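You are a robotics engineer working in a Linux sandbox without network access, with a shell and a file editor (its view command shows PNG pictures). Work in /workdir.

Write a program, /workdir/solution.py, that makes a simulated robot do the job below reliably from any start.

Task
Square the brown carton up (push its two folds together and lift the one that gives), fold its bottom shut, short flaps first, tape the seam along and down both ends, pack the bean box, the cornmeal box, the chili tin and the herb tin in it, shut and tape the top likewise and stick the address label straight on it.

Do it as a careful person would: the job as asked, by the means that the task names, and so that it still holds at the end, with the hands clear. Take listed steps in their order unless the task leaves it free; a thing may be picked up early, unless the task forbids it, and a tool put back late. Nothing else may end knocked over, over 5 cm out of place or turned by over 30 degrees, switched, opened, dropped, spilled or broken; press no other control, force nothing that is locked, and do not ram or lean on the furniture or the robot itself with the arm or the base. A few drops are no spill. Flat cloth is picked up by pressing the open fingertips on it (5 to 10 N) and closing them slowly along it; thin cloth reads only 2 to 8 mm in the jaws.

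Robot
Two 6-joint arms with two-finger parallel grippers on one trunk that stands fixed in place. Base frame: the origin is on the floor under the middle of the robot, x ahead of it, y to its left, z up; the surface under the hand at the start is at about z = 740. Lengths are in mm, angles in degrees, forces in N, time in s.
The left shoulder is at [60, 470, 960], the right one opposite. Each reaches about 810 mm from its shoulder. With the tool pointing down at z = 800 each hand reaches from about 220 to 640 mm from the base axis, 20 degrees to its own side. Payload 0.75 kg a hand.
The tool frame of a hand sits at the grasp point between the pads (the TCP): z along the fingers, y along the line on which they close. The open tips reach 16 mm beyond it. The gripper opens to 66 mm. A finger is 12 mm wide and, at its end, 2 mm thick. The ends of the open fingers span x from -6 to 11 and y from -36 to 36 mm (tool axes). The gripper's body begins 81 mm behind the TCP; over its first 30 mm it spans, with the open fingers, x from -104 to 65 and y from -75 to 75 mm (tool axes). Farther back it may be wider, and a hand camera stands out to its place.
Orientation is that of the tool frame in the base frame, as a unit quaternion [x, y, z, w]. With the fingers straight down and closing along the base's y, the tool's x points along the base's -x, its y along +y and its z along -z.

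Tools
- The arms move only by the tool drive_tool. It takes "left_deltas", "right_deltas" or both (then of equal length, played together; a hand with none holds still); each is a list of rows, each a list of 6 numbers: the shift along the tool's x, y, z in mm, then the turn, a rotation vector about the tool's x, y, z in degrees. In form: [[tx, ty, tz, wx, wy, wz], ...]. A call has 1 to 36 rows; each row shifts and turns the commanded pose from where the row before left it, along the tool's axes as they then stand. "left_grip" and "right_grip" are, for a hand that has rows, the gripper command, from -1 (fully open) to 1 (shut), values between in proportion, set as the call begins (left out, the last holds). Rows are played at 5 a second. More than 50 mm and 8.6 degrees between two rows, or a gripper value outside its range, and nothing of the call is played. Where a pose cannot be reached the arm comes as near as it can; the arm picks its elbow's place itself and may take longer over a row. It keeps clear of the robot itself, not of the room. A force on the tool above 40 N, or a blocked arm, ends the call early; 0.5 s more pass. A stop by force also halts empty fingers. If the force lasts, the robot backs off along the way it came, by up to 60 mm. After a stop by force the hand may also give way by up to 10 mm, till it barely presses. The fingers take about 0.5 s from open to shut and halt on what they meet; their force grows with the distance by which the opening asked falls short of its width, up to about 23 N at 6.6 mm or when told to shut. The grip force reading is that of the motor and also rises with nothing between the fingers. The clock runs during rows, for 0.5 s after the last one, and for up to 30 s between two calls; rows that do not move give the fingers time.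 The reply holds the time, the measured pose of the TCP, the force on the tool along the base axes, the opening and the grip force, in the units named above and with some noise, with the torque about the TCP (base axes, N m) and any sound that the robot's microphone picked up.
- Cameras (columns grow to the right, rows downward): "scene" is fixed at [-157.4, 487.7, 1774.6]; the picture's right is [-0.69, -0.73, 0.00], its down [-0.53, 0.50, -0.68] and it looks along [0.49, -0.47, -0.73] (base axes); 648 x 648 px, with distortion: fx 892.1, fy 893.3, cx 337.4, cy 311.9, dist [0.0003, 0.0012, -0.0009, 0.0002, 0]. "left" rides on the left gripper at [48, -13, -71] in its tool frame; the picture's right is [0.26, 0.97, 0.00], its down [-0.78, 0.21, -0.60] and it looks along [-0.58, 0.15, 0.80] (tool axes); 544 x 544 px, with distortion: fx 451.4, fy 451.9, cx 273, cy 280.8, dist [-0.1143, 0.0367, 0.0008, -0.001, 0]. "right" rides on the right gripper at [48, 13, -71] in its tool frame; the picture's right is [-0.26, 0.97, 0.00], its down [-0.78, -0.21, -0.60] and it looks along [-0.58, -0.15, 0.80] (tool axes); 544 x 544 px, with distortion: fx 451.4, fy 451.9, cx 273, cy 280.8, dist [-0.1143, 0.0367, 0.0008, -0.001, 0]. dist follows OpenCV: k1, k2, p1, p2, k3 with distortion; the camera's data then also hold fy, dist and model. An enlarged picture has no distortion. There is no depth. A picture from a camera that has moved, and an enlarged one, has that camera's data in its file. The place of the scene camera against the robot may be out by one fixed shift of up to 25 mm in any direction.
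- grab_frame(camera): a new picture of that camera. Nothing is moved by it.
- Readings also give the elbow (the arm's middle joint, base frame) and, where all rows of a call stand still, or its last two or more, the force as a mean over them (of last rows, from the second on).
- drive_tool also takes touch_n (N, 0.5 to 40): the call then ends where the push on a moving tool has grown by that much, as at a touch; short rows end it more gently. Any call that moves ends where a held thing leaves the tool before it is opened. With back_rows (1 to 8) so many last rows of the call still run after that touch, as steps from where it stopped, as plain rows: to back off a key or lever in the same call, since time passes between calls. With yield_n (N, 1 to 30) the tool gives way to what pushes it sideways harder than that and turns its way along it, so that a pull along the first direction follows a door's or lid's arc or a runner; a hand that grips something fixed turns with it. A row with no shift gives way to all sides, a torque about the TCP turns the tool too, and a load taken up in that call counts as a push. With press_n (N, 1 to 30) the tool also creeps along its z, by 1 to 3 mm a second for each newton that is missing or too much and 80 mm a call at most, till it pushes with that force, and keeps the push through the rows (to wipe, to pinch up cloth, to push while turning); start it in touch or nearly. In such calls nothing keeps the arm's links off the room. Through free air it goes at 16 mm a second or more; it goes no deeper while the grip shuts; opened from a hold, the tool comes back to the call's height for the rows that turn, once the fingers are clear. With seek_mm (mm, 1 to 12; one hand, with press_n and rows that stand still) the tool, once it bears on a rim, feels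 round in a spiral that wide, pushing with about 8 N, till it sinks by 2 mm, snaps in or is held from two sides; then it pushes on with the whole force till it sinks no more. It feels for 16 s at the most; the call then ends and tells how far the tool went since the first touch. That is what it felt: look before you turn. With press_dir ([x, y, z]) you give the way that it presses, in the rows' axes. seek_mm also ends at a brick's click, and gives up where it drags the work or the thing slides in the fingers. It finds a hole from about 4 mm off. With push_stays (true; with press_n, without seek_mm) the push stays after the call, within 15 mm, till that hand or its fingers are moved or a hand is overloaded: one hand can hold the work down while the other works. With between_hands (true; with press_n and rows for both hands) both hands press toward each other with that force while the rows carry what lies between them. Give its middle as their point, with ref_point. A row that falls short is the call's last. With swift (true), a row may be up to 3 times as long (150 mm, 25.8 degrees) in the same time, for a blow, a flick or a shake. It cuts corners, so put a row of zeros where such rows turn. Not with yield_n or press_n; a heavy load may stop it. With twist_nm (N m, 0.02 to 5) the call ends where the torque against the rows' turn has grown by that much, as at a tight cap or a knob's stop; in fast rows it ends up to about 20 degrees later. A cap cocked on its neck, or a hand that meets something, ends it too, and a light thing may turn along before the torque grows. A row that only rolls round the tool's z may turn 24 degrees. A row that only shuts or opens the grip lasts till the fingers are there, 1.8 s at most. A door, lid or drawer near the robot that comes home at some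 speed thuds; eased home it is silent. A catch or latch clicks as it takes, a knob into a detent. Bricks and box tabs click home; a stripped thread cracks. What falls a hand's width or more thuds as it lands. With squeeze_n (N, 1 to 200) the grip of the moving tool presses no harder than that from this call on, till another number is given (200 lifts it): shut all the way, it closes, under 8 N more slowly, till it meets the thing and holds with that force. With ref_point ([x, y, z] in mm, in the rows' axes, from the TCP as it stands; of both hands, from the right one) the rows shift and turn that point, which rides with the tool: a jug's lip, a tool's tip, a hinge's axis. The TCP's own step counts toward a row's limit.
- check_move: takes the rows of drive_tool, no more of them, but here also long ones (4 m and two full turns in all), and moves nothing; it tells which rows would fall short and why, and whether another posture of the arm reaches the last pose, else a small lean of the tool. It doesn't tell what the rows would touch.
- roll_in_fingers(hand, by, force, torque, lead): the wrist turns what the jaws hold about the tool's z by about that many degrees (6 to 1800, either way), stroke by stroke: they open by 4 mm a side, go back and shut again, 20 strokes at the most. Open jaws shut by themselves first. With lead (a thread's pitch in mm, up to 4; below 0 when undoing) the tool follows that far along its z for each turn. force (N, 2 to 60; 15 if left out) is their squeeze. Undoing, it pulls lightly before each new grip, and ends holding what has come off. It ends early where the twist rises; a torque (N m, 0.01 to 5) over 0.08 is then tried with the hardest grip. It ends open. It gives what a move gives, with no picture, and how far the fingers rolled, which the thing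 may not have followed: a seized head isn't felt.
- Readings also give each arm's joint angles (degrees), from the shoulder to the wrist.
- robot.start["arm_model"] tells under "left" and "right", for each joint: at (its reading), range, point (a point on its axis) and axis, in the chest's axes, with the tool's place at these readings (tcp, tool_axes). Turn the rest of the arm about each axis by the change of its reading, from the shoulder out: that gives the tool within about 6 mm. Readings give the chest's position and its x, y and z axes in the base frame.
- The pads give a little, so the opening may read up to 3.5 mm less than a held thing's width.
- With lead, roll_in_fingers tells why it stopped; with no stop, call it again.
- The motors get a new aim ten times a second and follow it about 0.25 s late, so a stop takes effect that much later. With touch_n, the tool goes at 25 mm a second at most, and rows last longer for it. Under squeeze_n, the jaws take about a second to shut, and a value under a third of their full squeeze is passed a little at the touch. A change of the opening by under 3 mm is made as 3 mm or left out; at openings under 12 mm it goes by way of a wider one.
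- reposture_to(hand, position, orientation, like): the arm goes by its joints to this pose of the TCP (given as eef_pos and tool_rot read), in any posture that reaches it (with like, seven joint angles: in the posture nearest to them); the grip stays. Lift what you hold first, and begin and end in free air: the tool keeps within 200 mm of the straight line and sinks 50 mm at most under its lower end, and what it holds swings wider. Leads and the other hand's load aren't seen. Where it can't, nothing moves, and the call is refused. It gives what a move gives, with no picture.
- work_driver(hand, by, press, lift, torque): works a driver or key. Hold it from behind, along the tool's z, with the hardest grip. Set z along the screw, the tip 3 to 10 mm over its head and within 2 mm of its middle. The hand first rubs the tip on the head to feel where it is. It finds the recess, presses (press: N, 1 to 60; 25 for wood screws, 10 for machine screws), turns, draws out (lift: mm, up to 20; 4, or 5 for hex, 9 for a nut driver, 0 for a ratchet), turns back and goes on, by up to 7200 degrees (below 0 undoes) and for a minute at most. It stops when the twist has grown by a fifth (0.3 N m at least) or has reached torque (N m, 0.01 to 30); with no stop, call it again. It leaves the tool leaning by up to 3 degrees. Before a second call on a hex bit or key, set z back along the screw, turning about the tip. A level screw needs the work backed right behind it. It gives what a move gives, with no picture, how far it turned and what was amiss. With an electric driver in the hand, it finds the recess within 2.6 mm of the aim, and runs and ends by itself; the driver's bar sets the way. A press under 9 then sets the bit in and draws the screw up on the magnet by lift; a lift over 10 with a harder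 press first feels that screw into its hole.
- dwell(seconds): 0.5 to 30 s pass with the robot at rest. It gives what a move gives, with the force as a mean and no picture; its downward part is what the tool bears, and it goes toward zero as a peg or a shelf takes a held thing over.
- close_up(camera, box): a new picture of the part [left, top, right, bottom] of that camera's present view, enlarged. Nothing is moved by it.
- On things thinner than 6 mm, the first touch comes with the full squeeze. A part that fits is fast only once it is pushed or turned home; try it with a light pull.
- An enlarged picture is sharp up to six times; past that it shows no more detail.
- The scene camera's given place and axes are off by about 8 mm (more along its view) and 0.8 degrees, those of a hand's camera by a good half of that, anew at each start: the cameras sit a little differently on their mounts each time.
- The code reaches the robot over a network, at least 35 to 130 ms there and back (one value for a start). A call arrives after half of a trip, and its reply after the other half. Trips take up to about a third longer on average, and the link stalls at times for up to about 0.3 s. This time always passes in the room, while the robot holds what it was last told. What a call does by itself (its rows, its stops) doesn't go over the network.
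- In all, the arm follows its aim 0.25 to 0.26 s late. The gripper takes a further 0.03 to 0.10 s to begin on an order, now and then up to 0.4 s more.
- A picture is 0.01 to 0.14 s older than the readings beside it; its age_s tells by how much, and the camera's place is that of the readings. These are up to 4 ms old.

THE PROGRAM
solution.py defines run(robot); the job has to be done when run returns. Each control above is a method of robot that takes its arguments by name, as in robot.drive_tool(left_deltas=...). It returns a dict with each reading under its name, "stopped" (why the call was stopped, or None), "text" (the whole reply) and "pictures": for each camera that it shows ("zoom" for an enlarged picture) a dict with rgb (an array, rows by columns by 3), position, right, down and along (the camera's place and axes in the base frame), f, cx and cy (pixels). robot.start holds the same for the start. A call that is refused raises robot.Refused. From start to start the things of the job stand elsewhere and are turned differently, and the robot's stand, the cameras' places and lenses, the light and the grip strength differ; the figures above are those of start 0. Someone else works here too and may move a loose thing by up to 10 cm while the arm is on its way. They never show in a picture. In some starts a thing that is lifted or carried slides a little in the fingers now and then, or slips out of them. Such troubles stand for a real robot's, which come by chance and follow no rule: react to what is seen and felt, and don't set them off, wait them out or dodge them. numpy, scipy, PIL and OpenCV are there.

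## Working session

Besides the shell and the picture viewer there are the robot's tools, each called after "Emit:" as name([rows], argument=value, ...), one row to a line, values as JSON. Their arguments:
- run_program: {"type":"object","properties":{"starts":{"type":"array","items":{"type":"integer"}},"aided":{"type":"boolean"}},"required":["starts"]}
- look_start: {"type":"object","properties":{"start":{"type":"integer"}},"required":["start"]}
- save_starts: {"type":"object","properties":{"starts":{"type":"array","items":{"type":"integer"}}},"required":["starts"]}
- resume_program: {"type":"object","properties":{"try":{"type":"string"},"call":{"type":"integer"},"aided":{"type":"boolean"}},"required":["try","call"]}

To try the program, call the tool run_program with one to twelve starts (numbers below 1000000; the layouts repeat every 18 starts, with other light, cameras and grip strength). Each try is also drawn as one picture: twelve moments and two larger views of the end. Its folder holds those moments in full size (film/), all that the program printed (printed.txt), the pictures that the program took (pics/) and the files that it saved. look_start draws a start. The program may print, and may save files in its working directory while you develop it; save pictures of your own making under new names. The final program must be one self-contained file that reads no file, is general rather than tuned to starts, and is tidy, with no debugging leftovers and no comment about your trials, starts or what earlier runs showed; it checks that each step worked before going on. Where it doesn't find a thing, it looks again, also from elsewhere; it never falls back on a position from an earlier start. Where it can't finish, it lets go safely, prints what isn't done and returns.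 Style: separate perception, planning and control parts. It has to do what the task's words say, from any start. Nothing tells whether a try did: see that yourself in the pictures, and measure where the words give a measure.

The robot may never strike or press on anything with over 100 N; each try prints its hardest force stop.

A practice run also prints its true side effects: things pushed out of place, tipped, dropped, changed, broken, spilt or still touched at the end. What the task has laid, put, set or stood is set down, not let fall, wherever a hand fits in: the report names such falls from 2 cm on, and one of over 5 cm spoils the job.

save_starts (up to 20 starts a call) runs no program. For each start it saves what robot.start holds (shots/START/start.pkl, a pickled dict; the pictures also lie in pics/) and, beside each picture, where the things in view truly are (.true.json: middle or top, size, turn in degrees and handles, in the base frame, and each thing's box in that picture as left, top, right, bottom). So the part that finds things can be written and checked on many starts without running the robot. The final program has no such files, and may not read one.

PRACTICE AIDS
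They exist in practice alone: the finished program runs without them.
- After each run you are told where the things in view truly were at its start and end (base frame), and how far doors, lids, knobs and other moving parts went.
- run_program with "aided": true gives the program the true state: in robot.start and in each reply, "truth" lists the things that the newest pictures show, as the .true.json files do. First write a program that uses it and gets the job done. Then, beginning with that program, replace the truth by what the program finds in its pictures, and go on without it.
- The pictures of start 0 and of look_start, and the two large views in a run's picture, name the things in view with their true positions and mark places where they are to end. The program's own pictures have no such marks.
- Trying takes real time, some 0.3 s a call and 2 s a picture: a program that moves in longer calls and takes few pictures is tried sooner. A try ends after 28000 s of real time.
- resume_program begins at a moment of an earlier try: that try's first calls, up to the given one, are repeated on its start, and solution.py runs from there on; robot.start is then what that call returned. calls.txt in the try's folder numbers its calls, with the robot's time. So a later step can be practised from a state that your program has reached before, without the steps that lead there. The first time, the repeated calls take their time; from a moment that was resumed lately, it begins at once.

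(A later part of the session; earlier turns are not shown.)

View /workdir/pics/ov0.jpg

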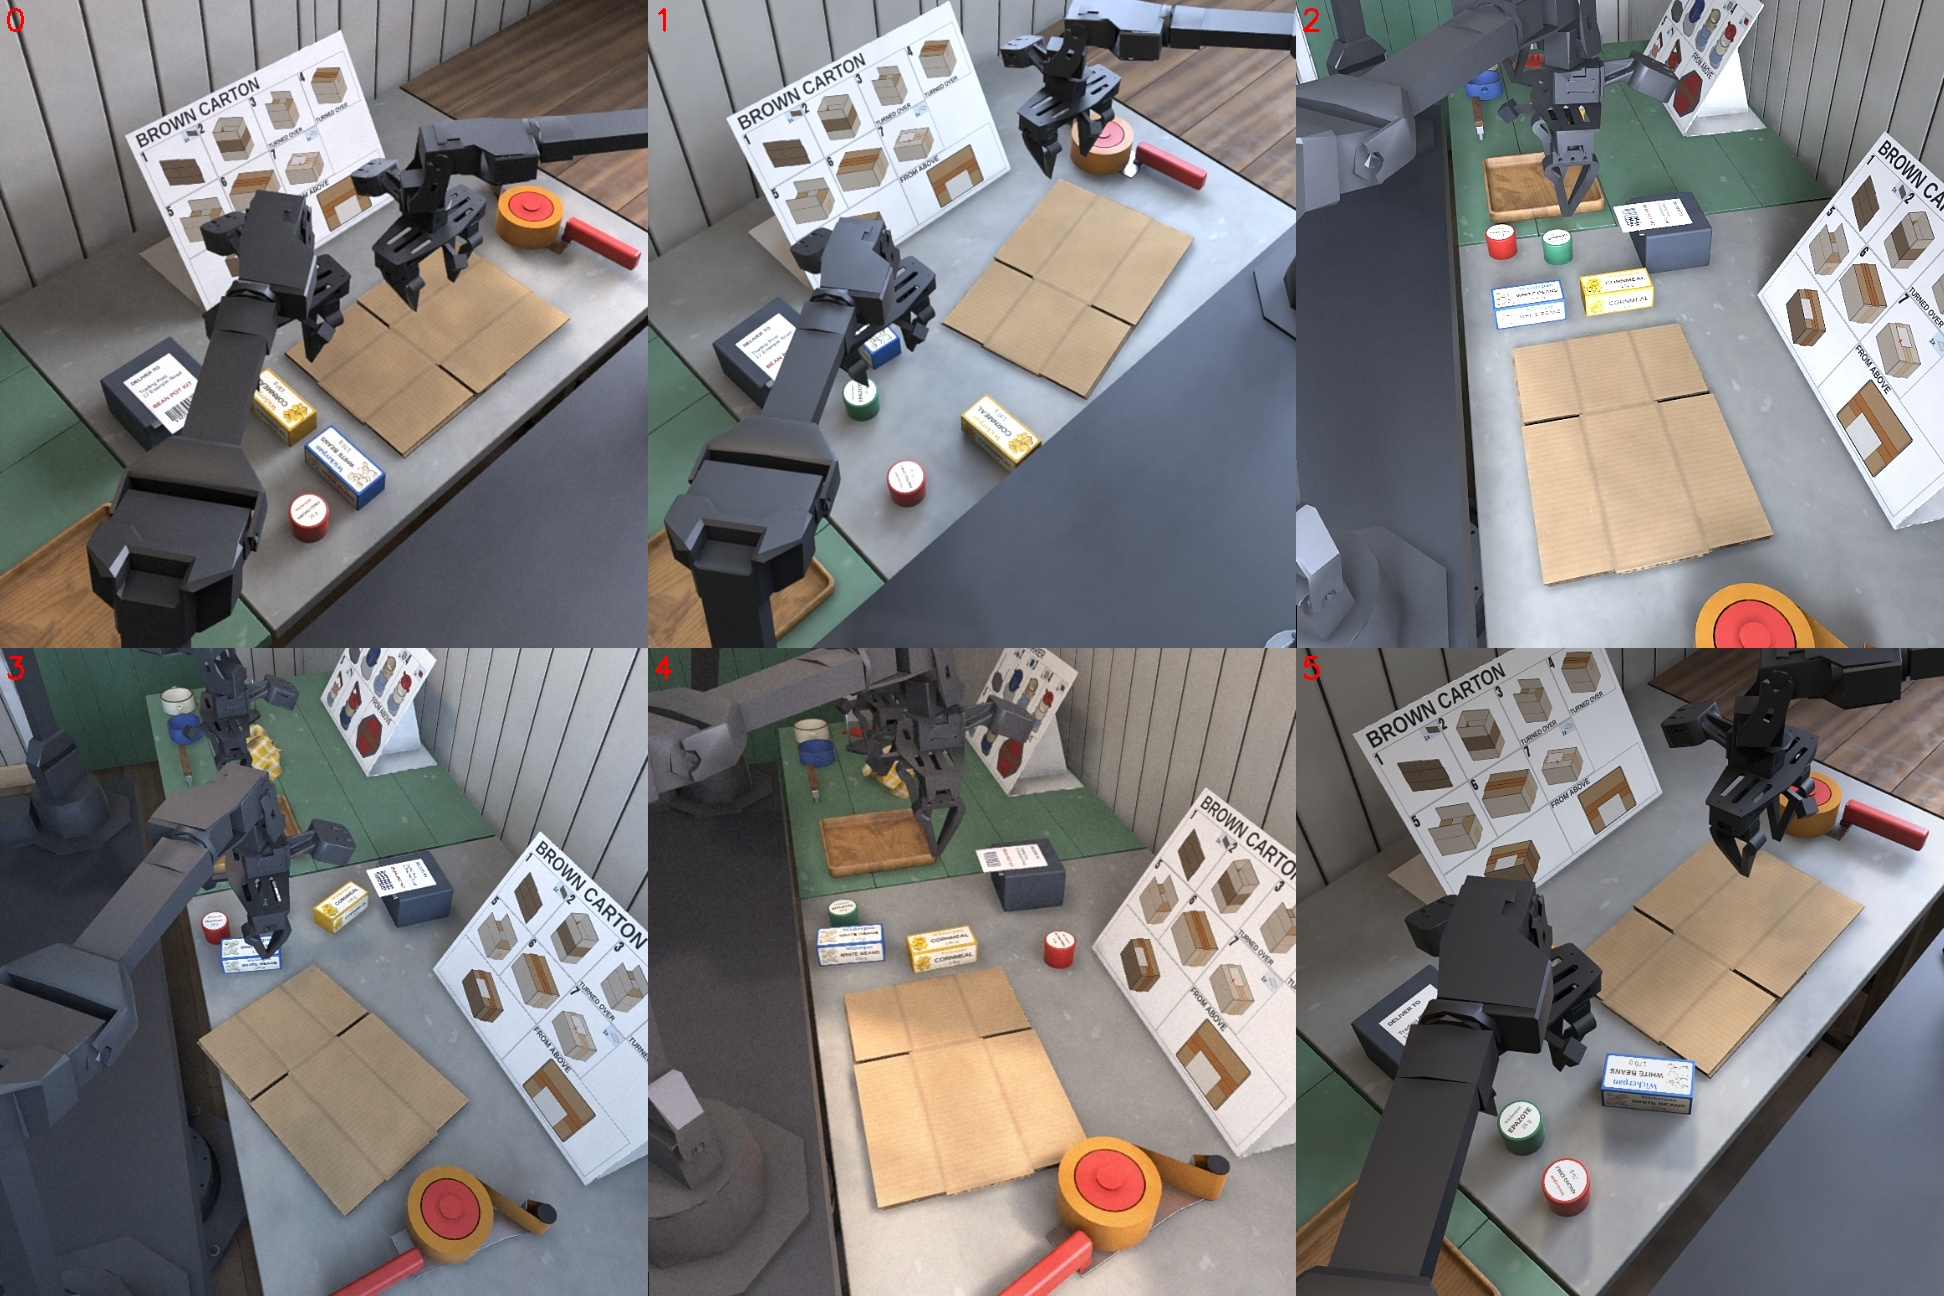

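View /workdir/pics/ov1.jpg

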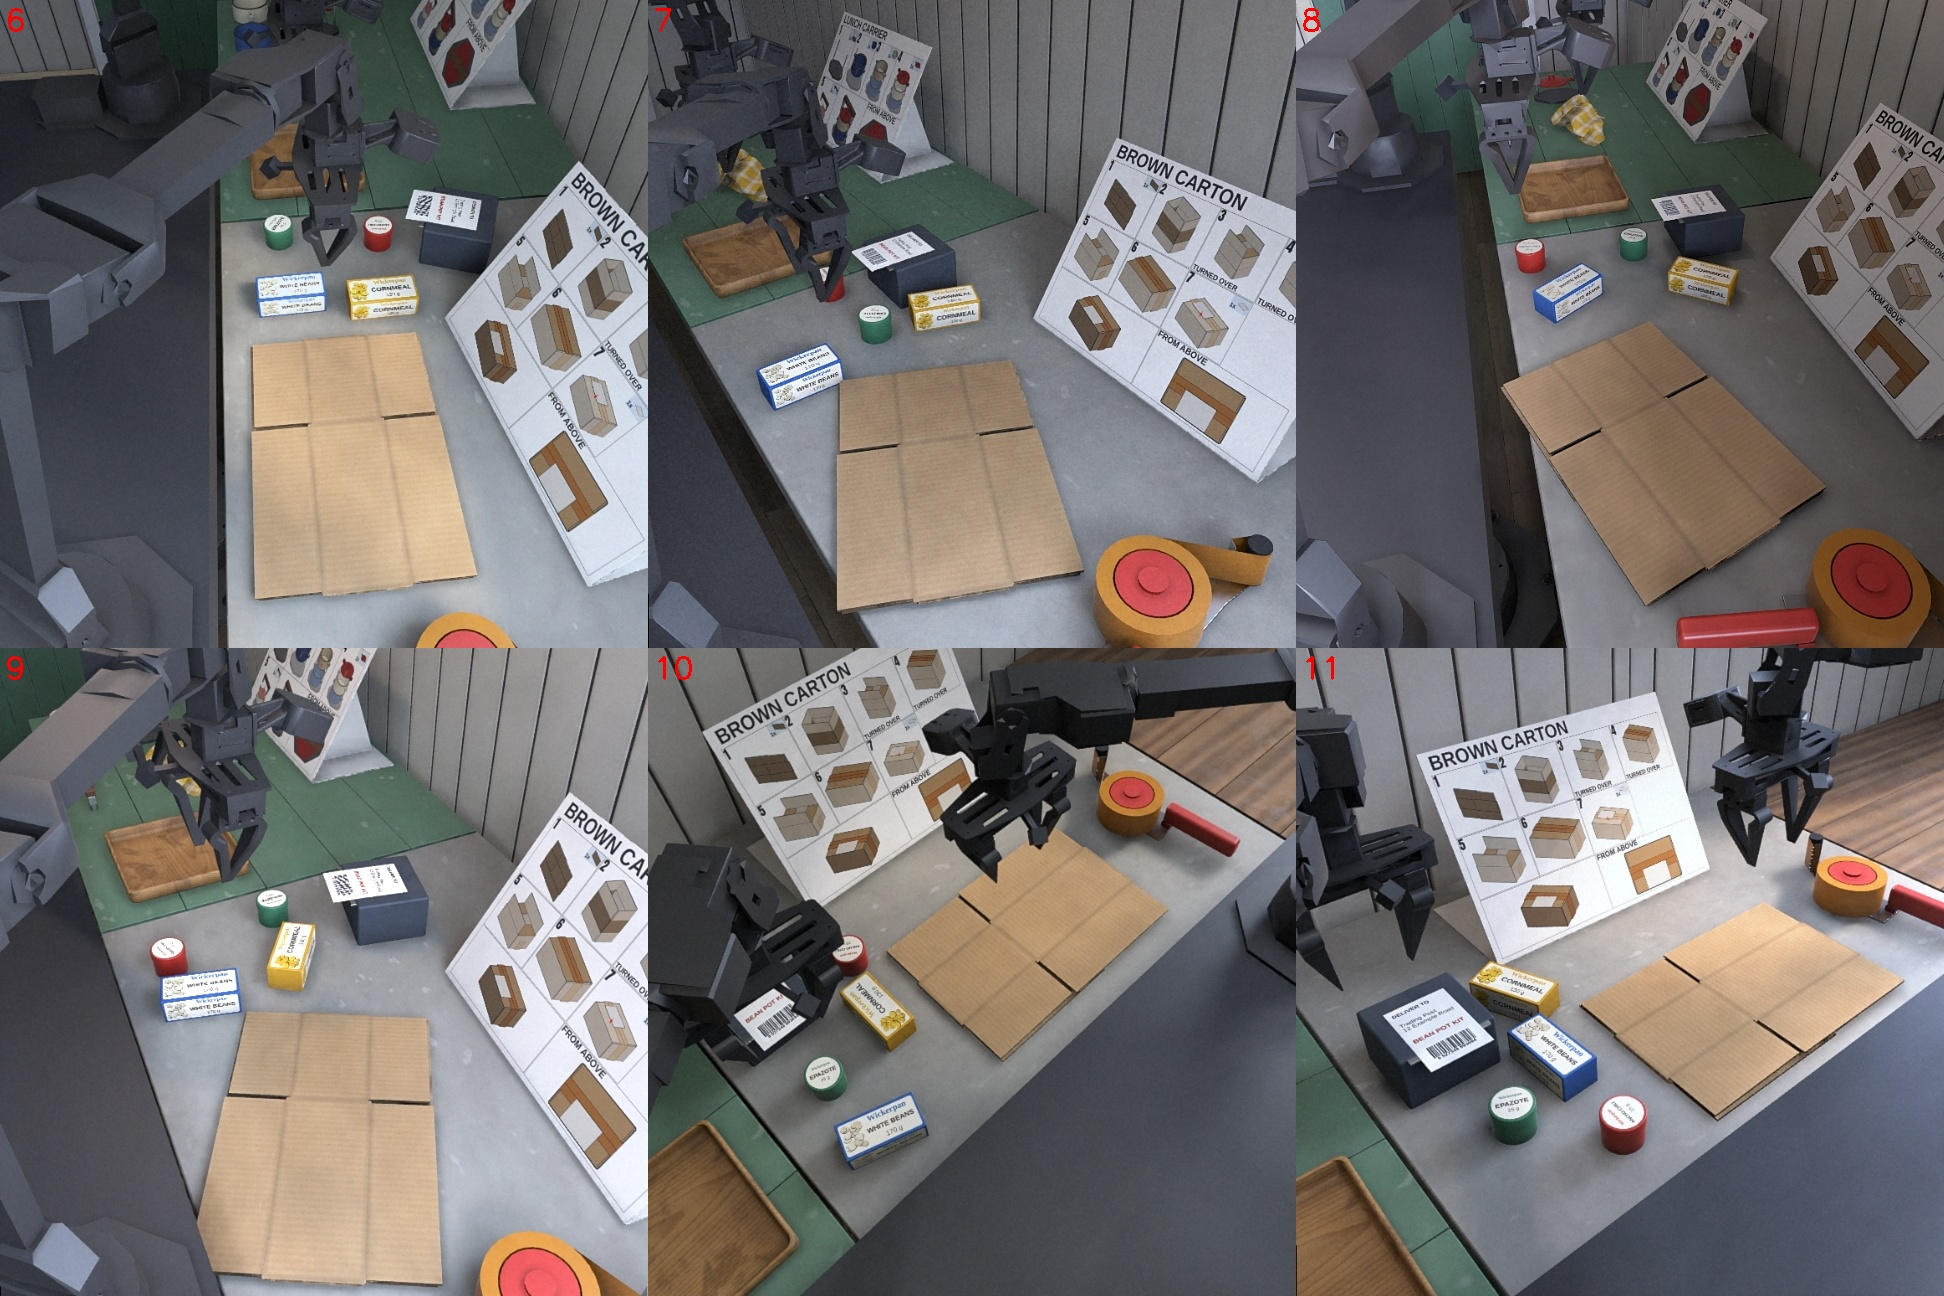

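View /workdir/pics/ov2.jpg

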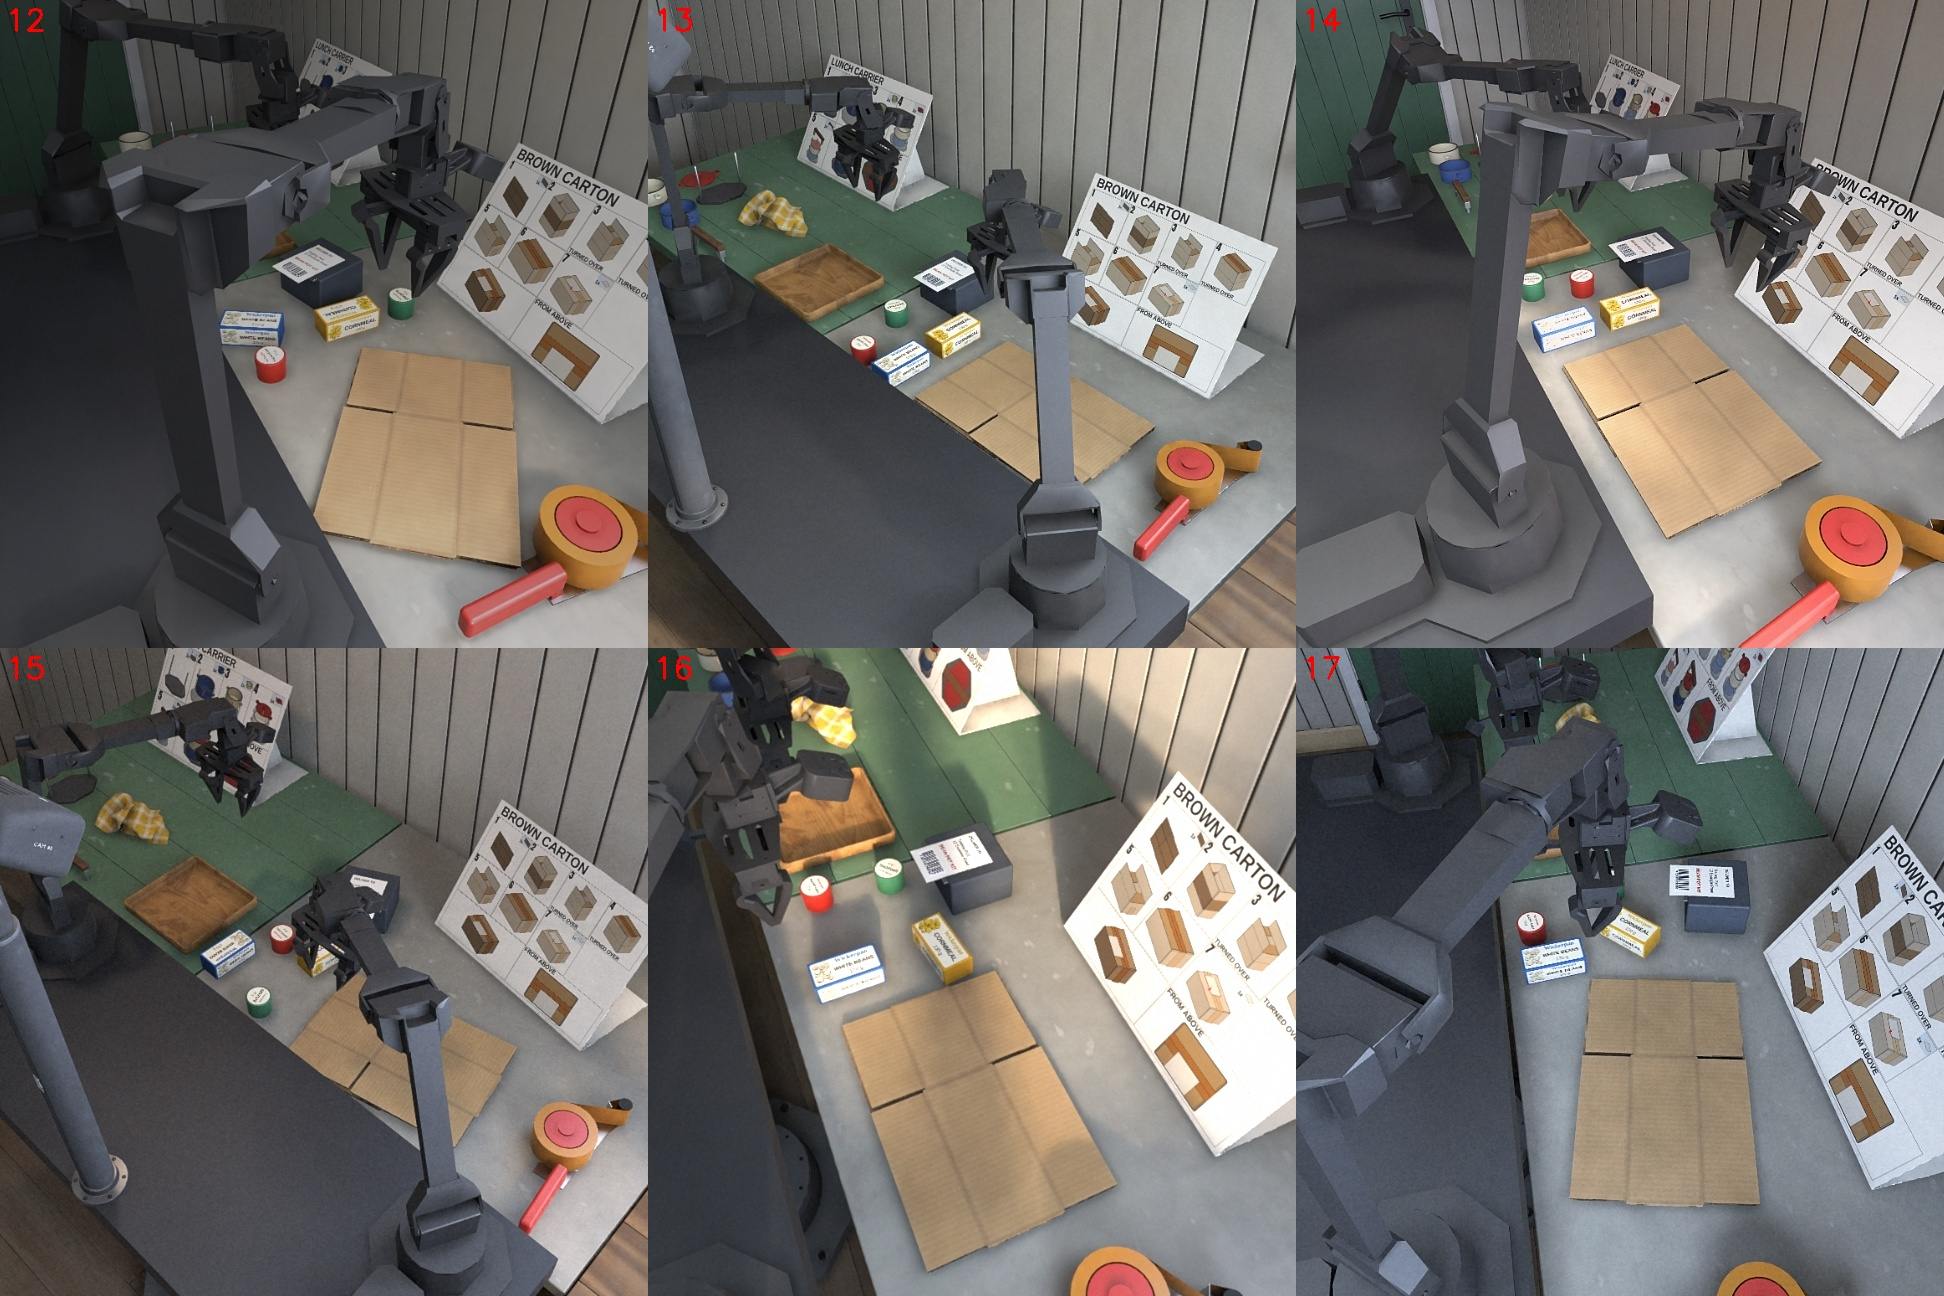

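```bash
cd /workdir; python3 -c "
import json
names={}
for s in range(18):
    for c in ['scene','left','right']:
        for t in json.load(open(f'shots/{s}/pics/000_{c}.true.json'))['things']: names.setdefault(t['name'],[]).append((s,t))
for n,l in names.items(): print(n,len(l), l[0] if 'carton' not in n else '')
for s,t in names.get('tape gun',[]): print(s,t)
"; python3 -c "import mujoco" ; python3 -c "import matplotlib"; python3 -c "import scipy,cv2,numpy;print(scipy.__version__,cv2.__version__,numpy.__version__)"; which gcc g++ cc
```

```text
brown carton 45 
bean box 54 (0, {'name': 'bean box', 'centre': [332.0, 28.0, 760.0], 'size': [105.0, 50.0, 40.0], 'yaw': 0.0, 'tilt': 0, 'foot_top_z': [740.0, 780.0], 'box': [304, 425, 386, 511]})
brown carton inside 54 
cornmeal box 54 (0, {'name': 'cornmeal box', 'centre': [467.0, 28.0, 760.0], 'size': [105.0, 50.0, 40.0], 'yaw': 0.0, 'tilt': 0, 'foot_top_z': [740.0, 780.0], 'box': [250, 368, 317, 447]})
chili tin 54 (0, {'name': 'chili tin', 'centre': [307.0, 113.0, 760.0], 'size': [50.0, 50.0, 40.0], 'yaw': -90.0, 'tilt': 0, 'foot_top_z': [740.0, 780.0], 'box': [288, 493, 329, 544]})
herb tin 54 (0, {'name': 'herb tin', 'centre': [442.0, 145.0, 760.0], 'size': [50.0, 50.0, 40.0], 'yaw': 95.0, 'tilt': 0, 'foot_top_z': [740.0, 780.0]})
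address label 54 (0, {'name': 'address label', 'centre': [552.0, 143.0, 815.0], 'size': [76.0, 114.0, 0.0], 'yaw': -90.0, 'tilt': 0, 'foot_top_z': [814.0, 816.0], 'box': [123, 353, 197, 434]})
brown carton left bottom flap 51 
brown carton front bottom flap 51 
brown carton left wall 54 
brown carton left top flap 51 
brown carton back bottom flap 54 
brown carton front top flap 51 
brown carton back wall 54 
brown carton back top flap 33 
label feeder 33 (0, {'name': 'label feeder', 'centre': [578.0, 142.0, 777.0], 'size': [120.0, 118.0, 75.0], 'yaw': -90.0, 'tilt': 0, 'foot_top_z': [740.0, 815.0], 'box': [100, 336, 202, 452]})
brown carton right wall 24 
wooden tray 15 (4, {'name': 'wooden tray', 'centre': [347.0, 340.0, 752.0], 'size': [210.0, 210.0, 25.0], 'yaw': -90.0, 'tilt': 0, 'foot_top_z': [740.0, 765.0], 'box': [171, 160, 289, 230]})
brown carton right bottom flap 15 
brown carton right top flap 6 
leaflet 3 (14, {'name': 'leaflet', 'centre': [731.0, -322.0, 873.0], 'size': [420.0, 193.0, 265.0], 'yaw': -90.0, 'tilt': 0, 'foot_top_z': [740.0, 1005.0], 'box': [438, 157, 675, 440]})
1.16.1 4.12.0 2.3.5Traceback (most recent call last):
  File "<string>", line 1, in <module>
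    import matplotlib
ModuleNotFoundError: No module named 'matplotlib'
which: no gcc in (/usr/local/sbin:/usr/local/bin:/usr/sbin:/usr/bin:/sbin:/bin)
which: no g++ in (/usr/local/sbin:/usr/local/bin:/usr/sbin:/usr/bin:/sbin:/bin)
which: no cc in (/usr/local/sbin:/usr/local/bin:/usr/sbin:/usr/bin:/sbin:/bin)
```

```bash
cd /workdir; python3 -c "
import pkgutil
print([m.name for m in pkgutil.iter_modules() if 'site-packages' in str(m.module_finder)])
import mujoco; print(mujoco.__version__)"
cat > solution.py <<'E'
import numpy as np, cv2
def run(robot):
    print([k for k in dir(robot) if not k.startswith('_')])
    def z(name,box,cam='scene'):
        r=robot.close_up(camera=cam,box=box)
        p=r['pictures']['zoom']
        print(name,p['rgb'].shape,{k:v for k,v in p.items() if k!='rgb'}, r['text'])
        cv2.imwrite(name+'.png',p['rgb'][:,:,::-1])
    z('leaf',[110,30,420,340])
    z('leaf1',[190,40,340,190])
    z('leaf2',[280,40,430,190])
    z('leaf3',[150,170,300,320])
    z('leaf4',[290,130,440,280])
    z('gun',[480,140,648,308])
    print(robot.start.get('truth'))
E
```

```text
['OpenGL', 'PIL', 'absl', 'etils', 'fsspec', 'glfw', 'importlib_resources', 'mujoco', 'numpy', 'scipy', 'typing_extensions', 'zipp']
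3.10.0
```

Emit:
run_program(starts=[11], aided=true)

```text
start 11: the program ran to its end; ended at 1 s after 6 calls; force stops 0; side effects: none; picture: runs/002_start11/film.png
truly, at the start (base frame, mm): brown carton middle [372.0, -107.0, 742.0], turned -90.0 degrees; bean box middle [430.0, 91.0, 760.0], turned -176.0 degrees; brown carton inside top [327.0, -107.0, 818.0], turned -90.0 degrees; cornmeal box middle [554.0, 62.0, 760.0], turned -156.0 degrees; chili tin middle [297.0, 93.0, 760.0], turned 0.0 degrees; herb tin middle [383.0, 175.0, 760.0], turned -113.0 degrees; address label middle [502.0, 193.0, 815.0], turned -90.0 degrees; label feeder middle [528.0, 193.0, 777.0], turned -90.0 degrees; brown carton left bottom flap middle [287.0, -72.0, 748.0], turned to 0.0 degrees (shut 90.0, open 0.0); brown carton left wall middle [372.0, -72.0, 748.0], turned to 2.0 degrees (shut 90.0, open 0.0); brown carton front bottom flap middle [283.0, -107.0, 742.0], turned to 0.0 degrees (shut 90.0, open 0.0); brown carton back wall middle [372.0, -257.0, 751.0], turned to 178.0 degrees (shut 90.0, open 0.0); brown carton back bottom flap middle [283.0, -257.0, 751.0], turned to 0.0 degrees (shut 90.0, open 0.0); brown carton left top flap middle [457.0, -72.0, 748.0], turned to 0.0 degrees (shut 90.0, open 0.0); brown carton front top flap middle [461.0, -107.0, 742.0], turned to 0.0 degrees (shut 90.0, open 0.0); wooden tray middle [347.0, 440.0, 752.0], turned -90.0 degrees
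truly, at the end (base frame, mm): brown carton middle [372.0, -107.0, 742.0], turned -90.0 degrees; bean box middle [430.0, 91.0, 760.0], turned -176.0 degrees; brown carton inside top [327.0, -107.0, 818.0], turned -90.0 degrees; cornmeal box middle [554.0, 62.0, 760.0], turned -156.0 degrees; chili tin middle [297.0, 93.0, 760.0], turned 0.0 degrees; herb tin middle [383.0, 175.0, 760.0], turned -113.0 degrees; address label middle [502.0, 193.0, 815.0], turned -90.0 degrees; label feeder middle [528.0, 193.0, 777.0], turned -90.0 degrees; brown carton left bottom flap middle [287.0, -72.0, 748.0], turned to 0.0 degrees (shut 90.0, open 0.0); brown carton left wall middle [372.0, -72.0, 748.0], turned to 2.0 degrees (shut 90.0, open 0.0); brown carton front bottom flap middle [283.0, -107.0, 742.0], turned to 0.0 degrees (shut 90.0, open 0.0); brown carton back wall middle [372.0, -257.0, 751.0], turned to 178.0 degrees (shut 90.0, open 0.0); brown carton back bottom flap middle [283.0, -257.0, 751.0], turned to 0.0 degrees (shut 90.0, open 0.0); brown carton left top flap middle [457.0, -72.0, 748.0], turned to 0.0 degrees (shut 90.0, open 0.0); brown carton front top flap middle [461.0, -107.0, 742.0], turned to 0.0 degrees (shut 90.0, open 0.0); wooden tray middle [347.0, 440.0, 752.0], turned -90.0 degrees
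truly, parts that move: brown carton left bottom flap turns from 90 (shut) to 0 (open) degrees: 0 at the start, 0 to 0 on the way, 0 at the end; brown carton left wall turns from 90 (shut) to 0 (open) degrees: 2 at the start, 2 to 2 on the way, 2 at the end; brown carton front bottom flap turns from 90 (shut) to 0 (open) degrees: 0 at the start, 0 to 0 on the way, 0 at the end; brown carton back wall turns from 90 (shut) to 0 (open) degrees: 178 at the start, 178 to 178 on the way, 178 at the end; brown carton back bottom flap turns from 90 (shut) to 0 (open) degrees: 0 at the start, 0 to 0 on the way, 0 at the end; brown carton left top flap turns from 90 (shut) to 0 (open) degrees: 0 at the start, 0 to 0 on the way, 0 at the end; brown carton front top flap turns from 90 (shut) to 0 (open) degrees: 0 at the start, 0 to 0 on the way, 0 at the end
, 'tilt': 0, 'foot_top_z': [740.0, 780.0]}, {'name': 'brown carton inside', 'top': [327.0, -107.0, 818.0], 'size': [208.0, 138.0], 'yaw': -90.0}, {'name': 'cornmeal box', 'centre': [554.0, 62.0, 760.0], 'size': [105.0, 50.0, 40.0], 'yaw': -156.0, 'tilt': 0, 'foot_top_z': [740.0, 780.0]}, {'name': 'chili tin', 'centre': [297.0, 93.0, 760.0], 'size': [50.0, 50.0, 40.0], 'yaw': 0.0, 'tilt': 0, 'foot_top_z': [740.0, 780.0]}, {'name': 'herb tin', 'centre': [383.0, 175.0, 760.0], 'size': [50.0, 50.0, 40.0], 'yaw': -113.0, 'tilt': 0, 'foot_top_z': [740.0, 780.0]}, {'name': 'address label', 'centre': [502.0, 193.0, 815.0], 'size': [76.0, 114.0, 0.0], 'yaw': -90.0, 'tilt': 0, 'foot_top_z': [814.0, 816.0]}, {'name': 'label feeder', 'centre': [528.0, 193.0, 777.0], 'size': [120.0, 118.0, 75.0], 'yaw': -90.0, 'tilt': 0, 'foot_top_z': [740.0, 815.0]}, {'name': 'brown carton left bottom flap', 'centre': [287.0, -72.0, 748.0], 'handles': [[257.0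, -96.0, 749.0]], 'moves': 'turns', 'axis': [0.0, -1.0, 0.03], 'pivot': [325.0, -72.0, 748.0], 'now': 0.0, 'shut_open': [90.0, 0.0]}, {'name': 'brown carton left wall', 'centre': [372.0, -72.0, 748.0], 'moves': 'turns', 'axis': [-1.0, 0.0, 0.0], 'pivot': [372.0, -147.0, 749.0], 'now': 2.0, 'shut_open': [90.0, 0.0]}, {'name': 'brown carton front bottom flap', 'centre': [283.0, -107.0, 742.0], 'handles': [[253.0, -72.0, 742.0]], 'moves': 'turns', 'axis': [0.0, 1.0, 0.0], 'pivot': [321.0, -107.0, 742.0], 'now': 0.0, 'shut_open': [90.0, 0.0]}, {'name': 'brown carton back wall', 'centre': [372.0, -257.0, 751.0], 'moves': 'turns', 'axis': [-1.0, 0.0, 0.0], 'pivot': [372.0, -367.0, 749.0], 'now': 178.0, 'shut_open': [90.0, 0.0]}, {'name': 'brown carton back bottom flap', 'centre': [283.0, -257.0, 751.0], 'handles': [[254.0, -293.0, 751.0]], 'moves': 'turns', 'axis': [0.0, -1.0, 0.0], 'pivot': [321.0, -257.0, 751.0], 'now': 0.0, 'shut_open': [90.0, 0.0]}, {'name': 'brown carton left top flap', 'centre': [457.0, -72.0, 748.0], 'handles': [[487.0, -72.0, 748.0]], 'moves': 'turns', 'axis': [0.0, 1.0, -0.03], 'pivot': [419.0, -72.0, 748.0], 'now': 0.0, 'shut_open': [90.0, 0.0]}, {'name': 'brown carton front top flap', 'centre': [461.0, -107.0, 742.0], 'handles': [[491.0, -107.0, 742.0]], 'moves': 'turns', 'axis': [0.0, -1.0, 0.0], 'pivot': [423.0, -107.0, 742.0], 'now': 0.0, 'shut_open': [90.0, 0.0]}, {'name': 'wooden tray', 'centre': [347.0, 440.0, 752.0], 'size': [210.0, 210.0, 25.0], 'yaw': -90.0, 'tilt': 0, 'foot_top_z': [740.0, 765.0]}]
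```

```bash
cd /workdir; ls -R runs | head -50; head -c 1500 runs/002_start11/printed.txt; cat runs/002_start11/calls.txt; cd runs/002_start11; python3 -c "
import cv2,numpy as np
a=[cv2.imread(n+'.png') for n in ['leaf','gun']]
cv2.imwrite('/workdir/pics/a.jpg',np.hstack(a))"
```

```text
runs:
002_start11

runs/002_start11:
calls.txt
film
film.png
gun.png
leaf.png
leaf1.png
leaf2.png
leaf3.png
leaf4.png
pics
printed.txt
solution.py

runs/002_start11/film:
00_0s.png
01_0s.png
02_0s.png
03_0s.png
04_0s.png
05_0s.png
06_1s.png
07_1s.png
08_1s.png
09_1s.png
10_1s.png
11_1s.png

runs/002_start11/pics:
000_left.json
000_left.png
000_right.json
000_right.png
000_scene.json
000_scene.png
001_zoom.json
001_zoom.png
002_zoom.json
002_zoom.png
003_zoom.json
003_zoom.png
004_zoom.json
004_zoom.png
005_zoom.json
005_zoom.png
006_zoom.json
006_zoom.png
['Refused', 'start']
leaf (648, 648, 3) {'position': array([ -97.8,  409. , 1378.3]), 'right': array([-0.659 , -0.7522,  0.    ]), 'down': array([-0.4513,  0.3953, -0.8001]), 'along': array([ 0.6018, -0.5272, -0.5999]), 'f': 1500.3, 'cx': 475.3, 'cy': 588.3, 'age_s': 0.037} 2.09 times; it has an f, cx and cy of its own
leaf1 (648, 648, 3) {'position': array([ -97.8,  409. , 1378.3]), 'right': array([-0.659 , -0.7522,  0.    ]), 'down': array([-0.4513,  0.3953, -0.8001]), 'along': array([ 0.6018, -0.5272, -0.5999]), 'f': 3101.7, 'cx': 636.7, 'cy': 1172.9, 'age_s': 0.027} 4.32 times; it has an f, cx and cy of its own
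leaf2 (648, 648, 3) {'position': array([ -97.8,  409. , 1378.3]), 'right': array([-0.659 , -0.7522,  0.    ]), 'down': array([-0.4513,  0.3953, -0.8001]), 'along': array([ 0.6018, -0.5272, -0.5999]), 'f': 3101.7, 'cx': 248.0, 'cy': 1172.9, 'age_s': 0.017} 4.32 times; it has an f, cx and cy of its own
leaf3 (648, 648, 3) {'position': array([ -97.8,  409. , 1378.3]), 'right': array([-0.659 , -0.7522,  0.    ]), 'down': array([-0.4513,  0.3953, -0.8001]), 'along': array([ 0.6018, -0.5272, -0.5999]), 'f': 3098.2, 'cx': 809.2, 'cy': 612.2, 'age_s': 0.041} 4.32 times; it has an f, cx and cy of its own
leaf4 (648, 648, 3) {'position': array([ -97.8,  409. , 1378.3]), 'right': array([-0.659 , -0.7522,  0.    ]), 'down': array([-0.4513,  0.3953, -0.8001]), 'along': array([ 0.6018, -0.5272, -0.5999]), 'f': 3101.7, 'cx': 204.7, 'cy': 785.0, 'age_s': 0.031} 4.32 times; it has 1 0.1 s close_up
2 0.2 s close_up
3 0.2 s close_up
4 0.3 s close_up
5 0.4 s close_up
6 0.5 s close_up
```

View /workdir/pics/a.jpg

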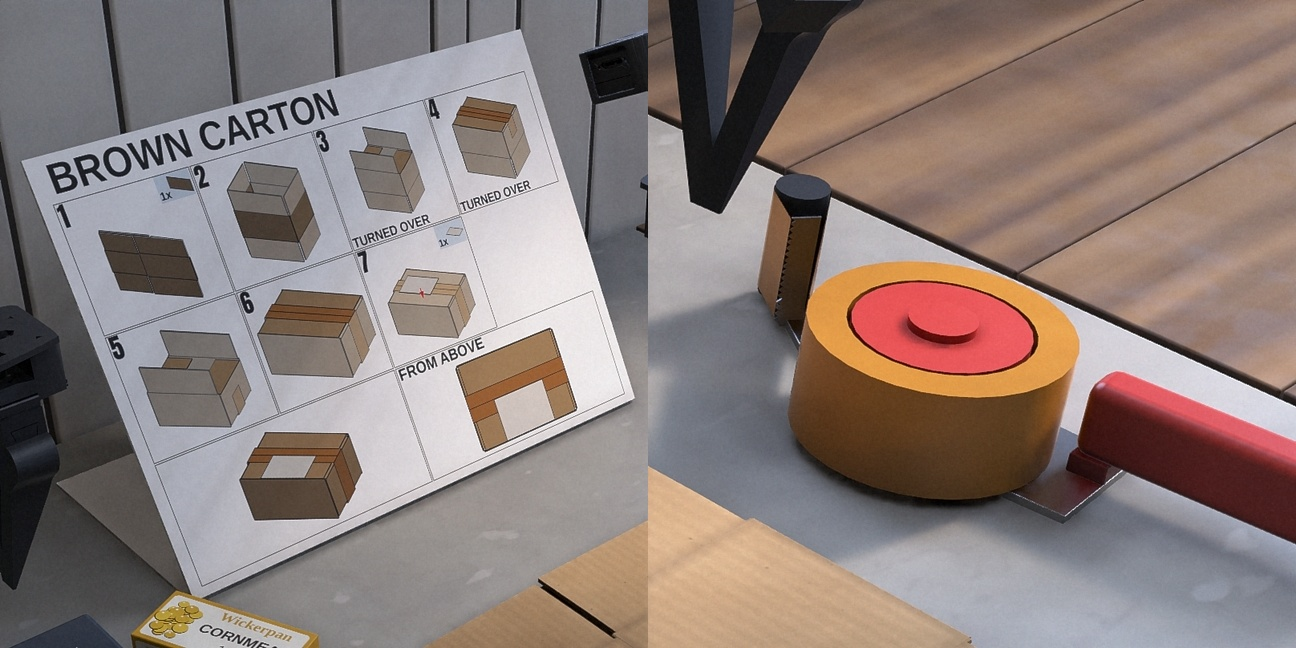

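```bash
mkdir -p /workdir/dev; cd /workdir; cat > dev/x0.py <<'E'
import numpy as np, cv2, pickle, os, sys
from scipy.spatial.transform import Rotation as Rot
np.set_printoptions(precision=1,suppress=True,linewidth=200)
LOG=open('log.txt','w')
def log(*a): print(*a,file=LOG,flush=True)
def pose(r,h): return np.array(r[h+'_eef_pos'],float),Rot.from_quat(r[h+'_tool_rot']).as_matrix()
def rows(p0,R0,p1,R1,step=30,ang=6):
    rv=Rot.from_matrix(R0.T@R1).as_rotvec(degrees=True)
    n=max(1,int(np.ceil(max(np.linalg.norm(p1-p0)/step,np.linalg.norm(rv)/ang))))
    out=[];R=R0
    for i in range(n):
        out.append([*map(float,R.T@(p1-p0)/n),*map(float,rv/n)]);R=R@Rot.from_rotvec(rv/n,degrees=True).as_matrix()
    return out
def frame(z,x):
    z=np.array(z,float);z/=np.linalg.norm(z);x=np.array(x,float);x-=z*(x@z);x/=np.linalg.norm(x)
    return np.stack([x,np.cross(z,x),z],1)
def run(robot):
    log(os.getcwd(),os.path.exists('/workdir/dev/x0.py'),sys.version)
    r=robot.start
    cmd={h:pose(r,h) for h in('left','right')}
    def go(h,p,R,**k):
        p=np.array(p,float)
        r=robot.drive_tool(**{h+'_deltas':rows(*cmd[h],p,R)},**k);cmd[h]=(p,R)
        q,S=pose(r,h)
        log(h,r['time'],p,q-p,Rot.from_matrix(S@R.T).as_rotvec(degrees=True),r[h+'_ft_force'],r['stopped'],list(r['pictures']),r[h+'_joint angles'])
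        return r
    D=frame([0,0,-1],[-1,0,0])
    for i in range(3): r=go('right',*cmd['right'])
    log(r['text']);log(r.keys())
    r=go('right',[400,-500,950],D)
    for i in range(2): r=go('right',*cmd['right'])
    robot.grab_frame(camera='right')
    r=go('right',[450,-450,880],D)
    robot.grab_frame(camera='right')
    r=go('right',[350,-450,1000],D)
    robot.grab_frame(camera='right')
    r=robot.check_move(right_deltas=[[0,0,300,0,0,0],[0,0,300,0,0,0],[-900,0,0,0,0,0]])
    log(r)
    r=go('right',[450,-200,950],frame([.5,0,-1],[-1,0,0]))
    r=robot.grab_frame(camera='right')
    log(r.keys(),r['text'])
E
cp dev/x0.py solution.py
```

```text
(no output)
```

Emit:
run_program(starts=[11], aided=true)

```text
start 11: the program ran to its end; ended at 13 s after 14 calls; force stops 0; side effects: none; picture: runs/003_start11/film.png
truly, at the start (base frame, mm): brown carton middle [372.0, -107.0, 742.0], turned -90.0 degrees; bean box middle [430.0, 91.0, 760.0], turned -176.0 degrees; brown carton inside top [327.0, -107.0, 818.0], turned -90.0 degrees; cornmeal box middle [554.0, 62.0, 760.0], turned -156.0 degrees; chili tin middle [297.0, 93.0, 760.0], turned 0.0 degrees; herb tin middle [383.0, 175.0, 760.0], turned -113.0 degrees; address label middle [502.0, 193.0, 815.0], turned -90.0 degrees; label feeder middle [528.0, 193.0, 777.0], turned -90.0 degrees; brown carton left bottom flap middle [287.0, -72.0, 748.0], turned to 0.0 degrees (shut 90.0, open 0.0); brown carton left wall middle [372.0, -72.0, 748.0], turned to 2.0 degrees (shut 90.0, open 0.0); brown carton front bottom flap middle [283.0, -107.0, 742.0], turned to 0.0 degrees (shut 90.0, open 0.0); brown carton back wall middle [372.0, -257.0, 751.0], turned to 178.0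 degrees (shut 90.0, open 0.0); brown carton back bottom flap middle [283.0, -257.0, 751.0], turned to 0.0 degrees (shut 90.0, open 0.0); brown carton left top flap middle [457.0, -72.0, 748.0], turned to 0.0 degrees (shut 90.0, open 0.0); brown carton front top flap middle [461.0, -107.0, 742.0], turned to 0.0 degrees (shut 90.0, open 0.0); wooden tray middle [347.0, 440.0, 752.0], turned -90.0 degrees
truly, at the end (base frame, mm): brown carton middle [372.0, -107.0, 742.0], turned -90.0 degrees; bean box middle [430.0, 91.0, 760.0], turned -176.0 degrees; brown carton inside top [327.0, -107.0, 818.0], turned -90.0 degrees; cornmeal box middle [554.0, 62.0, 760.0], turned -156.0 degrees; chili tin middle [297.0, 93.0, 760.0], turned 0.0 degrees; herb tin middle [383.0, 175.0, 760.0], turned -113.0 degrees; address label middle [502.0, 193.0, 815.0], turned -90.0 degrees; brown carton back top flap middle [461.0, -257.0, 751.0], turned to 0.0 degrees (shut 90.0, open 0.0); label feeder middle [528.0, 193.0, 777.0], turned -90.0 degrees; brown carton back wall middle [372.0, -257.0, 751.0], turned to 178.0 degrees (shut 90.0, open 0.0); brown carton front top flap middle [461.0, -107.0, 742.0], turned to 0.0 degrees (shut 90.0, open 0.0); brown carton left top flap middle [457.0, -72.0, 748.0], turned to 0.0 degrees (shut 90.0, open 0.0); brown carton left wall middle [372.0, -72.0, 748.0], turned to 2.0 degrees (shut 90.0, open 0.0); brown carton back bottom flap middle [283.0, -257.0, 751.0], turned to 0.0 degrees (shut 90.0, open 0.0); brown carton front bottom flap middle [283.0, -107.0, 742.0], turned to 0.0 degrees (shut 90.0, open 0.0); brown carton left bottom flap middle [287.0, -72.0, 748.0], turned to 0.0 degrees (shut 90.0, open 0.0)
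truly, parts that move: brown carton left bottom flap turns from 90 (shut) to 0 (open) degrees: 0 at the start, 0 to 0 on the way, 0 at the end; brown carton left wall turns from 90 (shut) to 0 (open) degrees: 2 at the start, 2 to 2 on the way, 2 at the end; brown carton front bottom flap turns from 90 (shut) to 0 (open) degrees: 0 at the start, 0 to 0 on the way, 0 at the end; brown carton back wall turns from 90 (shut) to 0 (open) degrees: 178 at the start, 178 to 178 on the way, 178 at the end; brown carton back bottom flap turns from 90 (shut) to 0 (open) degrees: 0 at the start, 0 to 0 on the way, 0 at the end; brown carton left top flap turns from 90 (shut) to 0 (open) degrees: 0 at the start, 0 to 0 on the way, 0 at the end; brown carton front top flap turns from 90 (shut) to 0 (open) degrees: 0 at the start, 0 to 0 on the way, 0 at the end; brown carton back top flap turns from 90 (shut) to 0 (open) degrees: 0 at the start, 0 to 0 on the way, 0 at the end
```

```bash
cd /workdir/runs/003_start11; cut -c1-900 log.txt; ls pics; python3 -c "
import cv2,numpy as np,glob
a=[cv2.imread(n) for n in sorted(glob.glob('pics/*right.png'))[1:]]
cv2.imwrite('/workdir/pics/a.jpg',np.vstack([np.hstack(a[-4:-2]),np.hstack(a[-2:])]))"
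```

```text
/workdir/runs/003_start11 True 3.13.15 (main, Aug  5 2026, 12:25:43) [GCC 15.3.0]
right 0.8 [ 326.1 -134.5 1010.6] [0. 0. 0.] [ 0.1  0.  -0. ] [-1.1, -0.2, -0.1] None [] [51.6, 14.6, 0.0, 80.1, 0.0, 86.4, 51.2]
right 1.6 [ 326.1 -134.5 1010.6] [0. 0. 0.] [ 0.1  0.  -0. ] [-0.3, 0.4, -0.1] None [] [51.6, 14.6, 0.0, 80.1, 0.0, 86.4, 51.2]
right 2.3 [ 326.1 -134.5 1010.6] [0.1 0.2 0. ] [ 0.1 -0.1  0.1] [0.4, 1.3, 1.2] None [] [51.6, 14.6, 0.0, 80.1, 0.0, 86.3, 51.2]
time: 2.3
left_eef_pos: [454.3, 257.0, 973.4]
left_tool_rot: [0.001, 1.0, 0.005, -0.008]
left_ft_force: [2.2, -0.2, 0.7]
left_mean force: [2.35, -1.37, 0.97]
left_moment: [0.01, 0.04, -0.02]
left_opening: 66.1
left_grip_force: 0.1
left_joint angles: [28.4, 19.4, 0.0, 80.2, -0.1, 81.5, 28.3]
left_elbow: [197.0, 396.0, 1222.9]
right_eef_pos: [326.2, -134.3, 1010.6]
right_tool_rot: [-0.004, 1.0, -0.008, -0.005]
right_ft_force: [0.4, 1.3, 1.2]
right_mean force: [0.55, 0.41, -0.06]
right_moment: [-0.03, 0.08, -0.01]
right_opening: 66.1
right_grip_force: 0.1
right_joint angles: [51.6, 14.6, 0.0, 80.1, 0.0, 86.3, 51.2]
right_elbow: [142.9, -364.9, 1235.1]
right joints allow a turn about the tool's z of: [120.0, -220.0]
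chest position: [-0.0, -0.0, 960.1]
chest axes: [[1.0, 0.0, 0.0], [0.0, 1.0, 0.0], [0.0, 0.0, 1.0]]
dict_keys(['stopped', 'text', 'time', 'left_eef_pos', 'left_tool_rot', 'left_ft_force', 'left_mean force', 'left_moment', 'left_opening', 'left_grip_force', 'left_joint angles', 'left_elbow', 'right_eef_pos', 'right_tool_rot', 'right_ft_force', 'right_mean force', 'right_moment', 'right_opening', 'right_grip_force', 'right_joint angles', 'right_elbow', "right joints allow a turn about the tool's z of", 'chest position', 'chest axes', 'truth', 'pictures'])
right 5.5 [ 400. -500.  950.] [-4.9  3.8 -4.4] [ 0.8  0.5 -0.1] [-3.4, 0.4, -0.8] None [] [-4.9, 0.3, 0.0, 112.1, 0.8, 68.3, -5.1]
right 6.3 [ 400. -500.  950.] [-4.7  3.9 -4.4] [1.1 0.5 0. ] [-3.1, 0.0, -0.3] None [] [-5.1, 0.3, 0.0, 112.1, 1.2, 68.3, -5.6]
right 7.0 [ 400. -500.  950.] [-4.5  3.9 -4.4] [1.1 0.5 0. ] [-2.8, 0.8, -0.7] None [] [-5.1, 0.3, 0.0, 112.1, 1.2, 68.3, -5.6]
right 8.5 [ 450. -450.  880.] [-6.1  1.2 -2.6] [1.  0.8 0.2] [-4.0, -0.9, 0.7] None [] [2.6, 14.4, 0.0, 107.5, 1.2, 58.9, 1.7]
right 10.3 [ 350. -450. 1000.] [ 2.7 -0.6 -2.5] [1.3 0.3 0.2] [3.3, 0.0, -0.1] None [] [3.0, -10.8, 0.0, 114.0, 1.2, 77.1, 2.5]
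{'stopped': None, 'text': 'right hand would fall short: row 2, 3 (row 2: joint 2 at its end (1 is at the shoulder); short by 106.0 mm and 0.0 degrees; no clear posture reaches the last pose from here)', 'right hand would fall short': 'row 2, 3 (row 2: joint 2 at its end (1 is at the shoulder); short by 106.0 mm and 0.0 degrees; no clear posture reaches the last pose from here)', 'truth': [{'name': 'brown carton', 'centre': [372.0, -107.0, 742.0], 'size': [220.0, 101.0, 4.0], 'yaw': -90.0, 'tilt': 0, 'foot_top_z': [740.0, 743.0]}, {'name': 'bean box', 'centre': [430.0, 91.0, 760.0], 'size': [105.0, 50.0, 40.0], 'yaw': -176.0, 'tilt': 0, 'foot_top_z': [740.0, 780.0]}, {'name': 'brown carton inside', 'top': [327.0, -107.0, 818.0], 'size': [208.0, 138.0], 'yaw': -90.0}, {'name': 'cornmeal box', 'centre': [554.0, 62.0, 760.0], 'size': [105.0, 50.0, 40.0], 'yaw': -156.0, 'tilt': 0, 'foot_top_z
right 13.1 [ 450. -200.  950.] [-3.2 -2.9  0.3] [ 0.1  0.8 -0.1] [-2.6, -2.8, 1.0] None [] [41.6, 12.3, 0.0, 99.2, -21.8, 50.6, 53.0]
dict_keys(['stopped', 'text', 'taken', 'truth', 'pictures']) taken
000_left.json
000_left.png
000_right.json
000_right.png
000_scene.json
000_scene.png
008_right.json
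008_right.png
010_right.json
010_right.png
012_right.json
012_right.png
016_right.json
016_right.png
```

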